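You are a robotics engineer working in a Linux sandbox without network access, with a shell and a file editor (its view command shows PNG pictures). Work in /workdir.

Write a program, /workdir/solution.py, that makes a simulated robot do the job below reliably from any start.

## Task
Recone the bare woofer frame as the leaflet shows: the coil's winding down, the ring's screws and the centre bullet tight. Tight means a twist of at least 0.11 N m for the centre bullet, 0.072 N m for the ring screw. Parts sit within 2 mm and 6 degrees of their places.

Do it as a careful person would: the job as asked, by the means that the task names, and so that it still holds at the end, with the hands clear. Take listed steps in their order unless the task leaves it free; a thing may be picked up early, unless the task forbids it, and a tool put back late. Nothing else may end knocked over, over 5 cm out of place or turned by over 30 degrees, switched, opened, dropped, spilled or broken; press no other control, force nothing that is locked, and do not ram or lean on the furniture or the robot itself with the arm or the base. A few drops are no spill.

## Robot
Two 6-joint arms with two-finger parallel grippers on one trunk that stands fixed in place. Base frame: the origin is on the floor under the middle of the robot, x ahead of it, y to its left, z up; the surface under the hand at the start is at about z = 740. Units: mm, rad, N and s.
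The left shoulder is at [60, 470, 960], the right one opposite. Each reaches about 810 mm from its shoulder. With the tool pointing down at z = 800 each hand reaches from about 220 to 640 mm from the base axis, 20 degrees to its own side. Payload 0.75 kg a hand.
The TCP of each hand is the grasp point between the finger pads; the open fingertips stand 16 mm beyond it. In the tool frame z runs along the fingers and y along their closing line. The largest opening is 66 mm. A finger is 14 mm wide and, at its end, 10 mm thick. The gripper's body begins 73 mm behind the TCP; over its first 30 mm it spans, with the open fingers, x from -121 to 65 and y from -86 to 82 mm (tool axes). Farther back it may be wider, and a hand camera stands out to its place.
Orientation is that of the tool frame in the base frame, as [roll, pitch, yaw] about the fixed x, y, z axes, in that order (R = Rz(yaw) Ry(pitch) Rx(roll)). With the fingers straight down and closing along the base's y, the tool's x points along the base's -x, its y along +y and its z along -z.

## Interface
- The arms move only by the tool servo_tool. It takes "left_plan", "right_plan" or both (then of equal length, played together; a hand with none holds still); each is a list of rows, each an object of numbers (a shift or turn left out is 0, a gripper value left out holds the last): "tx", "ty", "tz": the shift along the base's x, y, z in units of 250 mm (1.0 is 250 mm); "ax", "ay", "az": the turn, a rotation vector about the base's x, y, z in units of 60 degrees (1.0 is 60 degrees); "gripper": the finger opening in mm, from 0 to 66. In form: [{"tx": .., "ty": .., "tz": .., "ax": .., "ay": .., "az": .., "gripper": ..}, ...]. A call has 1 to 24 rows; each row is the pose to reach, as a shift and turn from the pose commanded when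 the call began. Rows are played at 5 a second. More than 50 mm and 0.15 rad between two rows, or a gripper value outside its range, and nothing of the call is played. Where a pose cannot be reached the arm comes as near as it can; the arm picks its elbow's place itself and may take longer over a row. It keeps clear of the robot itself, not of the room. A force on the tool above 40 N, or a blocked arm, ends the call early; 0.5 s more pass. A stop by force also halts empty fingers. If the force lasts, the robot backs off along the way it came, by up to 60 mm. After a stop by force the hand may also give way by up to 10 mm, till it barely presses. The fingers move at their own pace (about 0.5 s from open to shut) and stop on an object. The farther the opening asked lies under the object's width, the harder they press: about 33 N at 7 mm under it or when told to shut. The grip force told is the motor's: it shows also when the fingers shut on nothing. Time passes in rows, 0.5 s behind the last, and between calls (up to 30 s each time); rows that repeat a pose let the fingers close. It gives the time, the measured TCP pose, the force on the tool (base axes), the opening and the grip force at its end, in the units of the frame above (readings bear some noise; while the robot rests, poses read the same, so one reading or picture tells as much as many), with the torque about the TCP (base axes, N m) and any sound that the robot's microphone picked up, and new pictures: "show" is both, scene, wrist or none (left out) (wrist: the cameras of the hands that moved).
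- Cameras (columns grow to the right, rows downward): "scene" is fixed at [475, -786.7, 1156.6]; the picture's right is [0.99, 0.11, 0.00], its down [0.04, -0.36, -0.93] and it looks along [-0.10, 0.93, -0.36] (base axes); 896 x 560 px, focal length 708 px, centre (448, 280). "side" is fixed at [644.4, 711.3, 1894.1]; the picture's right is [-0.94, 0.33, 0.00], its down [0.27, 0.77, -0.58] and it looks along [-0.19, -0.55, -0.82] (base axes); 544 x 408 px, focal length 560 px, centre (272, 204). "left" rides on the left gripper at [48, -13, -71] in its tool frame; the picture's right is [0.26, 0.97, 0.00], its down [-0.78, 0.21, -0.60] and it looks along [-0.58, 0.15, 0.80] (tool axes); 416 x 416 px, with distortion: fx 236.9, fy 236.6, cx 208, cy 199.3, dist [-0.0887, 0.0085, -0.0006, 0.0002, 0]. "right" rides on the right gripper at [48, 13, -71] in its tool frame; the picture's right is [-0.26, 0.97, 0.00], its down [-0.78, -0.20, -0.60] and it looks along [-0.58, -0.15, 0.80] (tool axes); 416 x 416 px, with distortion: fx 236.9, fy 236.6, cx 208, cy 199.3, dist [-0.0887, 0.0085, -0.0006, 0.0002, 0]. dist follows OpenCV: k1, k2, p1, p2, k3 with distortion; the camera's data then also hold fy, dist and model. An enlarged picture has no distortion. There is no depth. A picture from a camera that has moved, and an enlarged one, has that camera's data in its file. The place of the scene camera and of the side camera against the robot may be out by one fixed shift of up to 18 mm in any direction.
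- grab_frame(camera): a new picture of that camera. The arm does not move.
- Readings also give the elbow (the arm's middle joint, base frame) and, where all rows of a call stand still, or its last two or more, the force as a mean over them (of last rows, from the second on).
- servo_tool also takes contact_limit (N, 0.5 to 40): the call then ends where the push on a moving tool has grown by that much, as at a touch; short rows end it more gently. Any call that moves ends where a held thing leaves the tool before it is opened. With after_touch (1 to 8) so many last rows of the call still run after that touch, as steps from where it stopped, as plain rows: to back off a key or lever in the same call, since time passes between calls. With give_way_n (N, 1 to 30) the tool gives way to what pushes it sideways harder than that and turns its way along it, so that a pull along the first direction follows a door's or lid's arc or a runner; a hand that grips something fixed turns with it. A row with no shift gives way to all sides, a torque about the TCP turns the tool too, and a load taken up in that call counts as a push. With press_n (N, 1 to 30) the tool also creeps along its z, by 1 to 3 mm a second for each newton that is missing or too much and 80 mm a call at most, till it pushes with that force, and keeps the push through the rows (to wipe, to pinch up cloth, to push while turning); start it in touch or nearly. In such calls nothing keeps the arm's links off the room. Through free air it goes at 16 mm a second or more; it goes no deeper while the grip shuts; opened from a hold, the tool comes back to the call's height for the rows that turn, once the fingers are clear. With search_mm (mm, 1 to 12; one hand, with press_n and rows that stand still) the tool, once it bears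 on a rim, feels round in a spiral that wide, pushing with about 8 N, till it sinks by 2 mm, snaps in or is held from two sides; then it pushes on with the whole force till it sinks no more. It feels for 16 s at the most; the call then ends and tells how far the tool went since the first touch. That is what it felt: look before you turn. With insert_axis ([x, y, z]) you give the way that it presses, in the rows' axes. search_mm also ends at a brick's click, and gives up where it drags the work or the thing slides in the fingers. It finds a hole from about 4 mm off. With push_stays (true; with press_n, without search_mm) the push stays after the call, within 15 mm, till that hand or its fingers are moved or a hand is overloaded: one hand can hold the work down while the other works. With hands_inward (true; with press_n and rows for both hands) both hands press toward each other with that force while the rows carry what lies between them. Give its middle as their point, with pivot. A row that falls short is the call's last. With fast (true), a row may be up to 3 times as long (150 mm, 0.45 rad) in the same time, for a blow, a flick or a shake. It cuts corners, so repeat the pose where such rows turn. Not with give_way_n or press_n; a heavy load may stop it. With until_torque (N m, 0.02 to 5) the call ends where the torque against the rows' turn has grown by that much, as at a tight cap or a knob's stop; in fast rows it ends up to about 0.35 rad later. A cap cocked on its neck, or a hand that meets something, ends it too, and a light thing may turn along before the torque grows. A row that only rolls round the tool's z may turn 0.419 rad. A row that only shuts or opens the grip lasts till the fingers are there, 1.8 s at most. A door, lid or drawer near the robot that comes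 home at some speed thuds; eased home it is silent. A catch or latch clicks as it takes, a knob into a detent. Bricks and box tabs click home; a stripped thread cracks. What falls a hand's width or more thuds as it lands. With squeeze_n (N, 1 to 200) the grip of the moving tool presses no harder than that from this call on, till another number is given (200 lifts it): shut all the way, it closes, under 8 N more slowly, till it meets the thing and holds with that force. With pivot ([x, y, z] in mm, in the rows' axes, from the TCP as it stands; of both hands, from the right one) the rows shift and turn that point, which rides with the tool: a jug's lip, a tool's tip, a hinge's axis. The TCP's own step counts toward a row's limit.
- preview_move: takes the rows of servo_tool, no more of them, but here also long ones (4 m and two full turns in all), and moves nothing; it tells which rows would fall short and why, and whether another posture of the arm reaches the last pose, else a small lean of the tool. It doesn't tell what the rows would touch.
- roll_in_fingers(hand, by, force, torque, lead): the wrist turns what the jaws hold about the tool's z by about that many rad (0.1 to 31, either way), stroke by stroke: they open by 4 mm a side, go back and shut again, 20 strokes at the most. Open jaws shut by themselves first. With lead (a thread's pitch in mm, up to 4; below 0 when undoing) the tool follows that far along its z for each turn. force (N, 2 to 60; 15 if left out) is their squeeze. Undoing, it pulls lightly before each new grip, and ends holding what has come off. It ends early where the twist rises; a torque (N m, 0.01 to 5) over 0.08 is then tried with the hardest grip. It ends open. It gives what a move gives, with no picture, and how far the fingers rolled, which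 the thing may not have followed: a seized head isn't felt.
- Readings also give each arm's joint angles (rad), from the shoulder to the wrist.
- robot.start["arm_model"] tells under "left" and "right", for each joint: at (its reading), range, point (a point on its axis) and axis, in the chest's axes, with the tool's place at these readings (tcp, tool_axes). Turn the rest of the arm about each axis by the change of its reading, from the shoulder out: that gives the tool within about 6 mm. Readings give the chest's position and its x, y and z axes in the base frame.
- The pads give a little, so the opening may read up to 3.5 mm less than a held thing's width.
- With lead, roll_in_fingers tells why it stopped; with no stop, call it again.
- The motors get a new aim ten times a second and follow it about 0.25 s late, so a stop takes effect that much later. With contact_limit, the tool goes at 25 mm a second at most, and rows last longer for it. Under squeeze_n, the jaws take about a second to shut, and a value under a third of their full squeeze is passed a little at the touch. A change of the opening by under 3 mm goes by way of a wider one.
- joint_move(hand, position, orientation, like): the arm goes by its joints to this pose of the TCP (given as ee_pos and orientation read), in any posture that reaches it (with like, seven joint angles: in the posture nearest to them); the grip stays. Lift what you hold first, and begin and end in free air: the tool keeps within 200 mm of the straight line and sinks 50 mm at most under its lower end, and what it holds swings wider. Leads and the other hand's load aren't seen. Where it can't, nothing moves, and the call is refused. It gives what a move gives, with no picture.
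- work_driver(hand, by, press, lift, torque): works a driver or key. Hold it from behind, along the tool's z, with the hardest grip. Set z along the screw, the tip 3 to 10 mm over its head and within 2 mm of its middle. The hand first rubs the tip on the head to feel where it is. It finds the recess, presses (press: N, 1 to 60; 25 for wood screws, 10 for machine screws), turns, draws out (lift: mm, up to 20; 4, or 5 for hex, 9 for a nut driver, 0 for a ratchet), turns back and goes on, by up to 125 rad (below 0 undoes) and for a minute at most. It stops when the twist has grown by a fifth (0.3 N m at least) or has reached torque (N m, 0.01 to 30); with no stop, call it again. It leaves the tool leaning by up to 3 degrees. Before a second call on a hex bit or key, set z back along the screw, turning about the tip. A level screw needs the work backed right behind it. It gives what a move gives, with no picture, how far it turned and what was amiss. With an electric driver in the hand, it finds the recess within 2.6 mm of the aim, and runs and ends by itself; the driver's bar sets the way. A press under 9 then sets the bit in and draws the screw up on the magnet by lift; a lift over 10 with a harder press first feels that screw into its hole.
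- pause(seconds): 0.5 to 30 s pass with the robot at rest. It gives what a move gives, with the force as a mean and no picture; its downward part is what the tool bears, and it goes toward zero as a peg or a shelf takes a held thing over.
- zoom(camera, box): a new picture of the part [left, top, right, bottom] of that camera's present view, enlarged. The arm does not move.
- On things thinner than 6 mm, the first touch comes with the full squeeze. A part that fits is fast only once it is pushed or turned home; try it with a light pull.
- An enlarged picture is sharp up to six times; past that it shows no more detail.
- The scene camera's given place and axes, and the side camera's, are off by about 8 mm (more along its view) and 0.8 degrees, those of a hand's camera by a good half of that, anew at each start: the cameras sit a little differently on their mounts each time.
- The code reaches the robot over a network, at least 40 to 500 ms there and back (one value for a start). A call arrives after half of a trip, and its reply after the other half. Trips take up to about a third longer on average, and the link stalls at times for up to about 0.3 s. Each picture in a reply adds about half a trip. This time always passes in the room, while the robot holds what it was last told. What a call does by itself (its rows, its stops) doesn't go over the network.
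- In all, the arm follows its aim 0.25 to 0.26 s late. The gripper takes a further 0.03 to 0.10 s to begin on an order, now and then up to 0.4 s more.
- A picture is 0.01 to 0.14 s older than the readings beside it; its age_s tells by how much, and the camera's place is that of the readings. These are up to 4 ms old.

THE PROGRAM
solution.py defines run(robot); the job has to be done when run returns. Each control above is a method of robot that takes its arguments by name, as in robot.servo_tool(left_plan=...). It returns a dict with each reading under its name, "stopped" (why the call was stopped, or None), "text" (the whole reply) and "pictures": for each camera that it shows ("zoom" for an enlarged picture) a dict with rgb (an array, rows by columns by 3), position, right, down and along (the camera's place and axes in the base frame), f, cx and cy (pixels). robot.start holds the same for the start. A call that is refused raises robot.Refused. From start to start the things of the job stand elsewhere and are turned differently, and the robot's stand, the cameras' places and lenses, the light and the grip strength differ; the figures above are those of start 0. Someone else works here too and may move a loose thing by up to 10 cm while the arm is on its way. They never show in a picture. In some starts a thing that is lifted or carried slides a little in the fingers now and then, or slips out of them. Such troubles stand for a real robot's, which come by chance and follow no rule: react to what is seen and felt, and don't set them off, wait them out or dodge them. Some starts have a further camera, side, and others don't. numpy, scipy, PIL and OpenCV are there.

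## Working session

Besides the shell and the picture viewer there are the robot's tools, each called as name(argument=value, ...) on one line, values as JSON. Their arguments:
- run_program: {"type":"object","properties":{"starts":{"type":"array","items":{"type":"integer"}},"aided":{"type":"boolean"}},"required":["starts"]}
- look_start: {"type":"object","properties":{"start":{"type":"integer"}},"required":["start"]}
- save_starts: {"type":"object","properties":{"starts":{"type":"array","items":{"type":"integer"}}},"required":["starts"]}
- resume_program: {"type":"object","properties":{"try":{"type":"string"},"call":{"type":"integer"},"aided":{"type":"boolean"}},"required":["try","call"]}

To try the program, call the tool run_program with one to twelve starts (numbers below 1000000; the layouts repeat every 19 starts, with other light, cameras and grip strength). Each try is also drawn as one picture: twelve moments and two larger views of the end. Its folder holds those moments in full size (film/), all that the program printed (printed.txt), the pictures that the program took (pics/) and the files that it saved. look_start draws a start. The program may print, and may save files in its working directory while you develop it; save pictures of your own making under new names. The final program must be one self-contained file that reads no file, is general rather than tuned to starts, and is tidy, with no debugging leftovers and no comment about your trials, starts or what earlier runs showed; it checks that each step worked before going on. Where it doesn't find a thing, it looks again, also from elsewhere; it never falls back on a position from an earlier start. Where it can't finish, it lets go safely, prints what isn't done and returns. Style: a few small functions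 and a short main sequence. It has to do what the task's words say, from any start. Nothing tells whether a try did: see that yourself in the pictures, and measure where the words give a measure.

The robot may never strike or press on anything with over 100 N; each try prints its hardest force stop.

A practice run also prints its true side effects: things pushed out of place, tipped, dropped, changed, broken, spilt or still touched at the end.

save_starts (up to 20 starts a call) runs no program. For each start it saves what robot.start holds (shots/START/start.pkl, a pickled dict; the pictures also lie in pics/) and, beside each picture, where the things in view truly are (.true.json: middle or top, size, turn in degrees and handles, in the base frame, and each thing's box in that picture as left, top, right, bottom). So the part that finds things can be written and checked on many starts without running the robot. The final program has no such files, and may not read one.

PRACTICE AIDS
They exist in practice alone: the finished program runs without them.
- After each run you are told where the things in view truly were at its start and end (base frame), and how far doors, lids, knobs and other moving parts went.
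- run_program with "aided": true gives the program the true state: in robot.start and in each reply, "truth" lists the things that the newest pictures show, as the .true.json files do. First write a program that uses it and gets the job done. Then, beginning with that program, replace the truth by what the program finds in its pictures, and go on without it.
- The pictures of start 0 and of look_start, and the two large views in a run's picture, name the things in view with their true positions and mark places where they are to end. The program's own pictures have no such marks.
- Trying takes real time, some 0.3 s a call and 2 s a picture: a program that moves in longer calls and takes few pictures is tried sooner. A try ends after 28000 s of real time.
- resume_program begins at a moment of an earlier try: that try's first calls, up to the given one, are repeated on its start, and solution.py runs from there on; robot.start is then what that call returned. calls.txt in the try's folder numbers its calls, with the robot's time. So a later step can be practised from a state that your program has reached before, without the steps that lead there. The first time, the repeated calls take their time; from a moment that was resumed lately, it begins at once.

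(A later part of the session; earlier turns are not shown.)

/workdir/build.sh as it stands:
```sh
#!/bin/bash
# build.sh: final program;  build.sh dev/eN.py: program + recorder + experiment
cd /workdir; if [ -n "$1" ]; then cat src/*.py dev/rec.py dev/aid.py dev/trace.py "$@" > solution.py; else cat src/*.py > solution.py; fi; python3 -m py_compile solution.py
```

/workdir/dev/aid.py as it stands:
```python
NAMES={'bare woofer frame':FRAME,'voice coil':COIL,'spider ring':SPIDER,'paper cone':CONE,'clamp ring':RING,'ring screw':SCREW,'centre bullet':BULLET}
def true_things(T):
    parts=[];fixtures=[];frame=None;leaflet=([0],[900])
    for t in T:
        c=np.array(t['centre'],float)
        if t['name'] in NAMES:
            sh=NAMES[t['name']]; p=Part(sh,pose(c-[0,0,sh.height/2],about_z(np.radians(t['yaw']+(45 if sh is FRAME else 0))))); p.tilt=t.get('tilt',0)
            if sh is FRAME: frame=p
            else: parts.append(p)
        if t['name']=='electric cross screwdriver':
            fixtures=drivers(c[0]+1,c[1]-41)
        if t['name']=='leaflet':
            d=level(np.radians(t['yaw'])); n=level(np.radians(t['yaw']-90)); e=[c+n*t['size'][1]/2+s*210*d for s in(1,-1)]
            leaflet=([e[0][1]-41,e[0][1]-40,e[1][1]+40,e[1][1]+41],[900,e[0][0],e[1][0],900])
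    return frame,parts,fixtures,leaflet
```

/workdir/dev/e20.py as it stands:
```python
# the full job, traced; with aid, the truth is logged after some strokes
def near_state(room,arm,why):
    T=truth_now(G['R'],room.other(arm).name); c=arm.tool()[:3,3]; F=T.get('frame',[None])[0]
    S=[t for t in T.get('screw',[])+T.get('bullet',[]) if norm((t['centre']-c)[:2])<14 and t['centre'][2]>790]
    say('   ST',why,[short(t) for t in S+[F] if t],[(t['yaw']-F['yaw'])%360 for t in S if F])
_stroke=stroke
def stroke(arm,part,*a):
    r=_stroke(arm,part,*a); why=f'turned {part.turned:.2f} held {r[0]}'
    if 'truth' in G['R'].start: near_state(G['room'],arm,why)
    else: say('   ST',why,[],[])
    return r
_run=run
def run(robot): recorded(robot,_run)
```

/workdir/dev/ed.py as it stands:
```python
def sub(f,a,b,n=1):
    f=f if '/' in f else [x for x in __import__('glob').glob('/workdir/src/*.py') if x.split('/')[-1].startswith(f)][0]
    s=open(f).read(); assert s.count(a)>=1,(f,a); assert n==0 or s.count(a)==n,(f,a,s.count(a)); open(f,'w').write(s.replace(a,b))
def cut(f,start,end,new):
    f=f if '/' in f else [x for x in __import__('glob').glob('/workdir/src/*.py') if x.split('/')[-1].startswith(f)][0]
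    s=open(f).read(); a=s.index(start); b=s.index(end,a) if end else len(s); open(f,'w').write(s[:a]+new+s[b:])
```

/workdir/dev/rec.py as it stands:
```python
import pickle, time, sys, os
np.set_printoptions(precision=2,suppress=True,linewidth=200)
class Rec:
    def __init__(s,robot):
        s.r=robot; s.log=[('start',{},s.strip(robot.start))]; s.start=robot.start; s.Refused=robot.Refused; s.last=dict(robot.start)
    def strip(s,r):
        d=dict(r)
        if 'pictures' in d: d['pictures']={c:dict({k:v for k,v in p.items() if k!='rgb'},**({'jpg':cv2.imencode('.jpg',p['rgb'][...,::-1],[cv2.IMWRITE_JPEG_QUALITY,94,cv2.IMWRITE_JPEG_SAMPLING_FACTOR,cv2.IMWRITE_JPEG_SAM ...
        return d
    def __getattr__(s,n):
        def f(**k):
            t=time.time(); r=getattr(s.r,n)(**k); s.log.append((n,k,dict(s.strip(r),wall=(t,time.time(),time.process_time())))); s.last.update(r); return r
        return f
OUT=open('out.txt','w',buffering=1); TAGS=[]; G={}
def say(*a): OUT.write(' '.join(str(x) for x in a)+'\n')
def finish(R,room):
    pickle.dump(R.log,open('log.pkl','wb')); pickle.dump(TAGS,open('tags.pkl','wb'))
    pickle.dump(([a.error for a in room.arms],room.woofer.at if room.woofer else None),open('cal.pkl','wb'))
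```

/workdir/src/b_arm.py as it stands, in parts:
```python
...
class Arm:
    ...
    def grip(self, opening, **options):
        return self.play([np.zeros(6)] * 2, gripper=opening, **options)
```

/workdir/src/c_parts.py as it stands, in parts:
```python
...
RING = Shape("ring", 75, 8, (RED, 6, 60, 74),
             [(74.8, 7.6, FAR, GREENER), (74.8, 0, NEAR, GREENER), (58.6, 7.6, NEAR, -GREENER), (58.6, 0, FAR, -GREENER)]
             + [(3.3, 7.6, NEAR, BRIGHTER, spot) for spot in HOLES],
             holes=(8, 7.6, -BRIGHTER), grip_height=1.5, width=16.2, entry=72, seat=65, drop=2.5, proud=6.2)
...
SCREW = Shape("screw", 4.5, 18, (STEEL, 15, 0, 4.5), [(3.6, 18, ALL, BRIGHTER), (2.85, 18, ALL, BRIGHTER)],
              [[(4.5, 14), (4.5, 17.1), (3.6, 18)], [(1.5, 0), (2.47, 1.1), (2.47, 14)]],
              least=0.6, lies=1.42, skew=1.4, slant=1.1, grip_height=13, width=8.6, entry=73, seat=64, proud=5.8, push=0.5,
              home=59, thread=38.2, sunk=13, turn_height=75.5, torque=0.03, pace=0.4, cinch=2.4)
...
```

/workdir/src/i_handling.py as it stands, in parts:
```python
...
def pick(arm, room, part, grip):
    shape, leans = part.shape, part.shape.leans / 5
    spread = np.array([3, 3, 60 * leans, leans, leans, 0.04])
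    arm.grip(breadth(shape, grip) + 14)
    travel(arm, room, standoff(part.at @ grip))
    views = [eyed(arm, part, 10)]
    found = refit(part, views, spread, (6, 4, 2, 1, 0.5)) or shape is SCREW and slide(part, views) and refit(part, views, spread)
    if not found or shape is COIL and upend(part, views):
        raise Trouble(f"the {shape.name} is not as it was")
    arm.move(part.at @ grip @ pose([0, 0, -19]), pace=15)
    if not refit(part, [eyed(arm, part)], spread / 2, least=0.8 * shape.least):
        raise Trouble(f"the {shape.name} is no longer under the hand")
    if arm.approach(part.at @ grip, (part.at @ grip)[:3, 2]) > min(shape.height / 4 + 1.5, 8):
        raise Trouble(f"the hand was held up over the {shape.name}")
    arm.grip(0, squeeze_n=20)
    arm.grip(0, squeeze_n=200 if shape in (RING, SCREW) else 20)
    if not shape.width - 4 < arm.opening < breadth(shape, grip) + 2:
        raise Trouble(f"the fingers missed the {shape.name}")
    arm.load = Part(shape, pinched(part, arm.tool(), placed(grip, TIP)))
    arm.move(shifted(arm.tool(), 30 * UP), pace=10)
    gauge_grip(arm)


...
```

View /workdir/v/a.png

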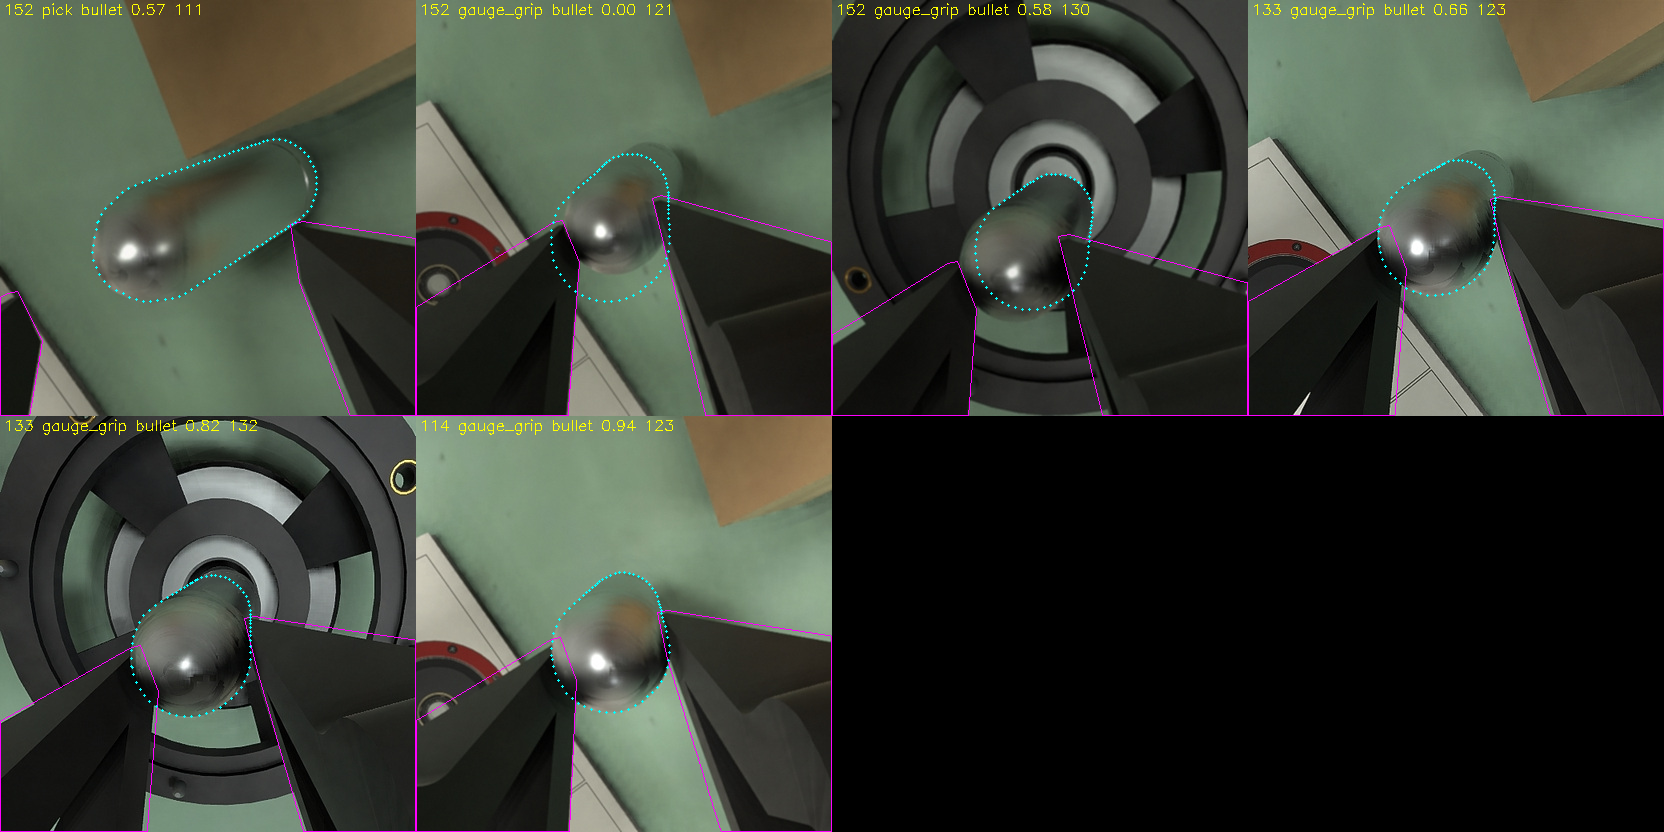

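```bash
cd /workdir && export OMP_NUM_THREADS=1 OPENBLAS_NUM_THREADS=1 && cat > /tmp/e.py <<'EOF'
exec(open('/workdir/dev/ed.py').read())
sub('i','arm.grip(0, squeeze_n=200 if shape in (RING, SCREW) else 20)','arm.grip(0, squeeze_n=200 if shape in (RING, SCREW) or arm.opening > shape.width + 2 else 20)')
EOF
python3 /tmp/e.py; for s in 77 80 81 82 87; do echo == $s; awk '/^> tighten/{if(n)print buf3"\n"buf2"\n"buf1; n=1; print $0} /roll .*(STOP|2\.4 |0\.12 |0\.1 )/{buf3=buf2;buf2=buf1;buf1=$0} END{print buf3"\n"buf2"\n"buf1}' runs/033_start$s/out.txt | cut -c1-150; done | head -110
```

```text
== 77
> tighten 543 t 795.9 w 1350 cpu 113 screw [ 0. 68. 73.] t0
    roll 620 2.4 2.398 {} tw -0.04  [320.49 137.45 813.24] [ 0.8 -0.7  2.6] 7.8
    roll 625 3.6 0.323 {'until_torque': 0.03} tw 0.13 STOP [319.13 136.88 813.46] [-3.7  2.6 -1.2] 7.8
    roll 627 2.4 2.395 {} tw -0.16  [320.55 138.11 813.15] [-3.1  3.6  0.6] 7.7
> tighten 636 t 946.6 w 1733 cpu 115 screw [-68.   0.  73.] t0
    roll 700 3.6 1.787 {'until_torque': 0.03} tw 0.08 STOP [299.47  44.78 813.05] [ 3.4 -6.2  2.2] 7.9
    roll 707 3.6 0.915 {'until_torque': 0.03} tw -0.02 STOP [299.68  44.56 813.04] [ 3.7 -6.4  2.6] 7.8
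    roll 709 2.4 2.388 {} tw -0.16  [298.76  44.92 813.25] [ 1.6 -5.1  3. ] 8.1
> tighten 718 t 1074.9 w 2091 cpu 118 screw [68.  0. 73.] t0
    roll 796 2.4 2.386 {} tw -0.08  [417.01 121.48 813.38] [-2.7  6.2 -0.7] 7.8
    roll 804 3.6 0.066 {'until_torque': 0.03} tw 0.11 STOP [414.38 118.88 813.2 ] [ 5.3 -4.6  5.3] 7.7
    roll 806 2.4 2.387 {} tw -0.19  [414.87 120.18 813.19] [ 5.7 -3.5  4.7] 7.7
> tighten 815 t 1226.7 w 2608 cpu 120 screw [ -0. -68.  73.] t0
    roll 892 -3.34 -3.31 {} tw 0.01  [391.36  24.15 814.46] [ 0.8 -2.4  3. ] 14.7
    roll 898 3.6 0.058 {'until_torque': 0.03} tw 0.12 STOP [391.1   25.71 813.17] [-4.6  7.2 -0.8] 7.6
    roll 900 2.4 2.387 {} tw -0.12  [391.16  26.63 813.37] [ 0.4 -1.2  2.2] 7.6
> tighten 994 t 1501.3 w 3246 cpu 130 bullet [ 0.  0. 67.] t0
    roll 1049 0.12 0.11 {} tw -0.14  [354.79  84.67 817.8 ] [ 4.4 -6.6  1.3] 21.2
    roll 1054 3.6 0.111 {'until_torque': 0.06} tw 0.18 STOP [355.21  84.67 817.6 ] [ 6.9 -7.5  2.3] 21.3
    roll 1056 0.12 0.097 {} tw -0.30  [355.09  84.66 817.6 ] [-0.3 -1.2 -0.4] 21.3
== 80
> tighten 579 t 910.0 w 1517 cpu 121 screw [ 0. 68. 73.] t0
    roll 662 2.4 2.387 {} tw -0.08  [360.06  69.92 813.49] [ 0.3 -0.7  4. ] 7.5
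    roll 668 3.6 0.067 {'until_torque': 0.03} tw -0.15 STOP [359.76  69.92 813.59] [ 5.  -5.6  2.4] 7.7
    roll 670 2.4 2.389 {} tw -0.03  [359.46  69.66 813.47] [-2.9  5.8  1.3] 7.7
> tighten 679 t 1087.2 w 2006 cpu 124 screw [-68.   0.  73.] t0
    roll 763 -3.34 -3.31 {} tw 0.01  [366.94 -27.68 812.79] [-12.4 -17.1  -1.2] 14.7
    roll 768 3.6 0.152 {'until_torque': 0.03} tw -0.02 STOP [367.56 -26.94 812.82] [-1.5 -1.9  0. ] 7.5
    roll 770 2.4 2.395 {} tw -0.06  [366.46 -26.03 812.81] [-5.  -7.5 -0.3] 8.0
> tighten 779 t 1256.5 w 2477 cpu 126 screw [68.  0. 73.] t0
    roll 854 3.6 2.47 {'until_torque': 0.03} tw 0.06 STOP [457.52  80.63 813.62] [-4.6  5.8 -0.9] 8.0
    roll 864 3.6 0.985 {'until_torque': 0.03} tw 0.09 STOP [455.72  78.61 813.68] [ 1.6 -0.6  1. ] 7.9
    roll 866 2.4 2.378 {} tw -0.15  [456.93  78.14 813.51] [ 2.6 -1.8  5.8] 7.8
> tighten 875 t 1422.7 w 3051 cpu 128 screw [ -0. -68.  73.] t0
    roll 994 2.4 2.377 {} tw -0.25  [436.57 -49.67 812.82] [13.8 13.2  9.8] 7.6
    roll 1002 3.6 0.141 {'until_torque': 0.03} tw 0.14 STOP [436.59 -46.45 812.71] [16.2 17.8  5.9] 7.7
    roll 1004 2.4 2.397 {} tw -0.04  [440.39 -48.61 813.01] [14.5 12.2  6. ] 7.6
> tighten 1127 t 1813.8 w 3959 cpu 145 bullet [ 0.  0. 67.] t0
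    roll 1184 0.12 0.112 {} tw -0.10  [384.16  -3.94 815.51] [ -8.3 -10.7  -0.5] 21.2
    roll 1189 3.6 0.093 {'until_torque': 0.06} tw 0.17 STOP [385.18  -3.72 816.63] [-7.3 -7.6 -0.7] 21.2
    roll 1191 0.12 0.102 {} tw -0.22  [384.83  -3.63 816.69] [-11.5 -16.3   0.3] 21.2
== 81
> tighten 521 t 734.8 w 1293 cpu 117 screw [ 0. 68. 73.] t0
    roll 621 2.4 2.387 {} tw -0.12  [334.56 111.84 813.15] [ 3.7 -5.   4.9] 7.9
    roll 629 3.6 0.617 {'until_torque': 0.03} tw 0.13 STOP [334.32 112.26 813.28] [-4.4  5.2 -0.9] 8.0
    roll 631 2.4 2.384 {} tw -0.09  [334.16 111.9  813.25] [-0.3  0.   4.3] 8.3
> tighten 640 t 921.0 w 1876 cpu 120 screw [68.  0. 73.] t0
    roll 721 2.4 2.392 {} tw -0.06  [431.12 103.69 813.38] [0.3 1.9 1.9] 8.0
    roll 729 3.6 0.126 {'until_torque': 0.03} tw 0.12 STOP [429.22 101.97 813.12] [ 7.9 -7.8  5.2] 8.0
    roll 731 2.4 2.388 {} tw -0.03  [431.12 103.79 813.28] [ 6.5 -4.6  2.7] 8.0
> tighten 740 t 1074.2 w 2357 cpu 122 screw [-68.   0.  73.] t0
    roll 820 3.6 3.264 {'until_torque': 0.03} tw 0.14 STOP [318.41  18.3  814.29] [  8.2 -13.7   5.1] 7.7
    roll 830 3.6 0.072 {'until_torque': 0.03} tw 0.05 STOP [322.77  20.64 813.44] [-4.1  6.7  0.1] 8.2
    roll 832 2.4 2.385 {} tw -0.11  [316.93  17.07 813.45] [-8.9  8.   2.6] 8.1
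> tighten 841 t 1227.0 w 2765 cpu 125 screw [ -0. -68.  73.] t0
    roll 915 -2.41 -2.379 {} tw 0.00  [413.76  10.59 815.09] [-2.4  3.4  2.4] 15.0
    roll 919 3.6 0.047 {'until_torque': 0.03} tw -0.02 STOP [412.33   9.76 813.77] [-5.5  5.3 -2. ] 7.9
    roll 921 2.4 2.392 {} tw -0.06  [412.41  10.09 813.77] [-11.4  12.7   0.3] 7.9
> tighten 1041 t 1531.1 w 3346 cpu 140 bullet [ 0.  0. 67.] t0
    roll 1098 0.12 0.101 {} tw -0.25  [369.63  64.79 817.99] [ 5.4 -7.3  3. ] 21.5
    roll 1105 3.6 0.02 {'until_torque': 0.06} tw 0.13 STOP [370.18  64.98 817.61] [ 2.5 -3.8  1.3] 21.4
    roll 1107 0.12 0.092 {} tw -0.27  [370.06  64.98 817.6 ] [-5.9  5.4  0.3] 21.4
== 82
> tighten 499 t 726.9 w 1277 cpu 114 screw [-68.   0.  73.] t0
    roll 570 3.6 2.97 {'until_torque': 0.03} tw -0.02 STOP [ 363.26 -159.54  812.51] [-4.1 -5.  -1.9] 7.6
    roll 580 3.6 0.072 {'until_torque': 0.03} tw 0.05 STOP [ 363.78 -160.03  812.5 ] [-0.6  0.1 -0.8] 7.6
    roll 582 2.4 2.388 {} tw -0.14  [ 363.21 -159.1   812.4 ] [-4.5 -4.7  0. ] 7.9
> tighten 591 t 867.5 w 1604 cpu 117 screw [ -0. -68.  73.] t0
    roll 680 -3.59 -3.558 {} tw -0.01  [ 459.61 -164.27  812.57] [1.  0.1 0.4] 14.6
    roll 683 3.6 0.076 {'until_torque': 0.03} tw 0.08 STOP [ 459.83 -164.34  812.46] [-6.4 -4.8 -1.9] 7.5
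    roll 685 2.4 2.39 {} tw -0.08  [ 460.02 -164.45  812.46] [-1.1 -2.1  0.1] 7.6
> tighten 694 t 1025.7 w 1999 cpu 119 screw [ 0. 68. 73.] t0
    roll 766 3.6 2.609 {'until_torque': 0.03} tw 0.05 STOP [366.82 -62.41 812.36] [-3.2 -3.9 -1.7] 7.6
    roll 773 3.6 0.156 {'until_torque': 0.03} tw 0.04 STOP [368.34 -63.75 812.65] [-0.9 -0.7  0.1] 7.7
    roll 775 2.4 2.388 {} tw -0.12  [366.5  -63.2  812.57] [ -9.1 -10.4   0.8] 7.7
> tighten 784 t 1168.3 w 2382 cpu 121 screw [68.  0. 73.] t0
    roll 870 3.6 1.324 {'until_torque': 0.03} tw 0.08 STOP [464.59 -69.23 812.62] [16.7 16.7  4.9] 7.7
    roll 877 3.6 0.105 {'until_torque': 0.03} tw 0.19 STOP [463.43 -69.09 812.34] [15.2 14.2  4.9] 7.7
    roll 879 2.4 2.378 {} tw -0.25  [465.26 -72.43 812.43] [-2.1 -4.2  2.4] 7.8
> tighten 937 t 1376.1 w 2907 cpu 127 bullet [ 0.  0. 67.] t0
    roll 1000 -0.6 -0.574 {} tw -0.01  [ 413.62 -115.82  817.36] [-2.4 -3.9 -0.1] 29.3
    roll 1003 3.6 0.032 {'until_torque': 0.06} tw 0.18 STOP [ 413.65 -115.54  817.56] [-8.9 -9.   0.3] 21.6
    roll 1005 0.12 0.096 {} tw -0.27  [ 413.65 -115.55  817.56] [-5.5 -5.  -0.6] 21.6
== 87
> tighten 513 t 784.0 w 1362 cpu 116 screw [ 0. 68. 73.] t0
    roll 585 3.6 2.574 {'until_torque': 0.03} tw 0.16 STOP [293.33 103.63 813.23] [ 0.7 -3.6  1.6] 7.8
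    roll 592 3.6 0.304 {'until_torque': 0.03} tw 0.09 STOP [293.3  103.6  812.84] [ 1.2 -1.2 -0.5] 7.5
    roll 594 2.4 2.383 {} tw -0.18  [293.6  103.33 813.24] [-2.2  2.4  1.6] 7.9
> tighten 603 t 926.5 w 1756 cpu 119 screw [68.  0. 73.] t0
    roll 692 2.13 2.115 {} tw -0.12  [390.41 103.28 813.37] [-1.1  1.1  0.3] 8.0
    roll 698 3.6 0.086 {'until_torque': 0.03} tw 0.05 STOP [390.17 102.79 813.08] [ 6.4 -6.8  6.6] 7.4
    roll 700 2.4 2.385 {} tw -0.10  [390.58 103.81 813.07] [-8.   8.9  1.5] 7.4
> tighten 709 t 1097.2 w 2334 cpu 121 screw [-68.   0.  73.] t0
    roll 786 2.4 2.387 {} tw -0.04  [290.27   9.18 813.01] [-1.3  0.2  1. ] 7.5
    roll 791 3.6 0.24 {'until_torque': 0.03} tw 0.08 STOP [290.71   9.14 812.8 ] [-4.7  9.8 -0.9] 8.1
    roll 793 2.4 2.388 {} tw -0.06  [289.39   8.33 813.21] [-5.5  8.8  0.2] 8.1
> tighten 802 t 1243.3 w 2706 cpu 124 screw [ -0. -68.  73.] t0
    roll 876 3.6 2.193 {'until_torque': 0.03} tw 0.03 STOP [385.5    8.02 813.24] [-8.6 12.6 -0.7] 7.8
    roll 883 3.6 0.045 {'until_torque': 0.03} tw 0.04 STOP [385.15   6.82 813.33] [-13.   19.4  -3.7] 8.0
    roll 885 2.4 2.386 {} tw -0.09  [386.4    7.99 813.25] [-4.5  8.1  1.4] 7.9
> tighten 939 t 1436.8 w 3172 cpu 129 bullet [ 0.  0. 67.] t0
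    roll 992 0.12 0.094 {} tw -0.28  [339.6   57.   817.64] [ 3.4 -5.5  2. ] 21.8
    roll 997 3.6 0.033 {'until_torque': 0.06} tw 0.19 STOP [339.01  56.54 817.94] [ 5.1 -8.   2.7] 21.5
    roll 999 0.12 0.098 {} tw -0.28  [338.99  56.6  817.95] [-3.2  3.  -0.5] 21.5
```

```bash
cd /workdir && export OMP_NUM_THREADS=1 OPENBLAS_NUM_THREADS=1 && (python3 dev/mock.py 3 screw & python3 dev/mock.py 9 bullet coil; wait) && ./build.sh dev/e20.py && cp -r src src_035
```

```text
3 coi l t16 0.0+0.0 | spi l t16 0.0+0.0 | con l t16 0.0+0.0 | rin r t0 0.0+0.0 | scr l t0 0.0+0.0 | scr r t0 0.0+0.0 | scr l t16 0.0+0.0 | scr_ l t80 0.4+0.0 RELAY | scr_ l t50 0.1+0.1 | [r 3.6 t0 s488] | [l 3.6 t0 s545] | [r 3.6 t0 s559] | DRAW 23 | [l 3.6 t0 s568] | bul l t32 0.0+0.0 | [r 3.6 t0 s561] 
    sim 1690 calls 860 sights 26 span 591 worst (0.09, 'bullet', ['follow', 'insert'], array([377., -10., 880.])) cpu 57
9 coi_ l t80 0.0+0.0 RELAY | coi_ l t60 0.5+0.1 RELAY | coi l t8 0.0+0.0 | spi l t8 0.0+0.0 | con l t8 0.0+0.0 | rin r t0 0.0+0.0 | scr r t0 0.0+0.0 | scr l t8 0.0+0.0 | scr r t16 0.0+0.0 | scr l t8 0.4+0.0 | [r 3.6 t0 s486] | [l 3.6 t0 s516] | [r 3.6 t0 s543] | [l 3.6 t0 s571] | bul_ l t80 0.5+0.0 RELAY | bul_ l t40 0.1+0.0 | [r 3.6 t0 s552] 
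    sim 1718 calls 884 sights 26 span 593 worst (1.45, 'coil', ['stride', 'approach'], array([409., 261., 760.])) cpu 205
```

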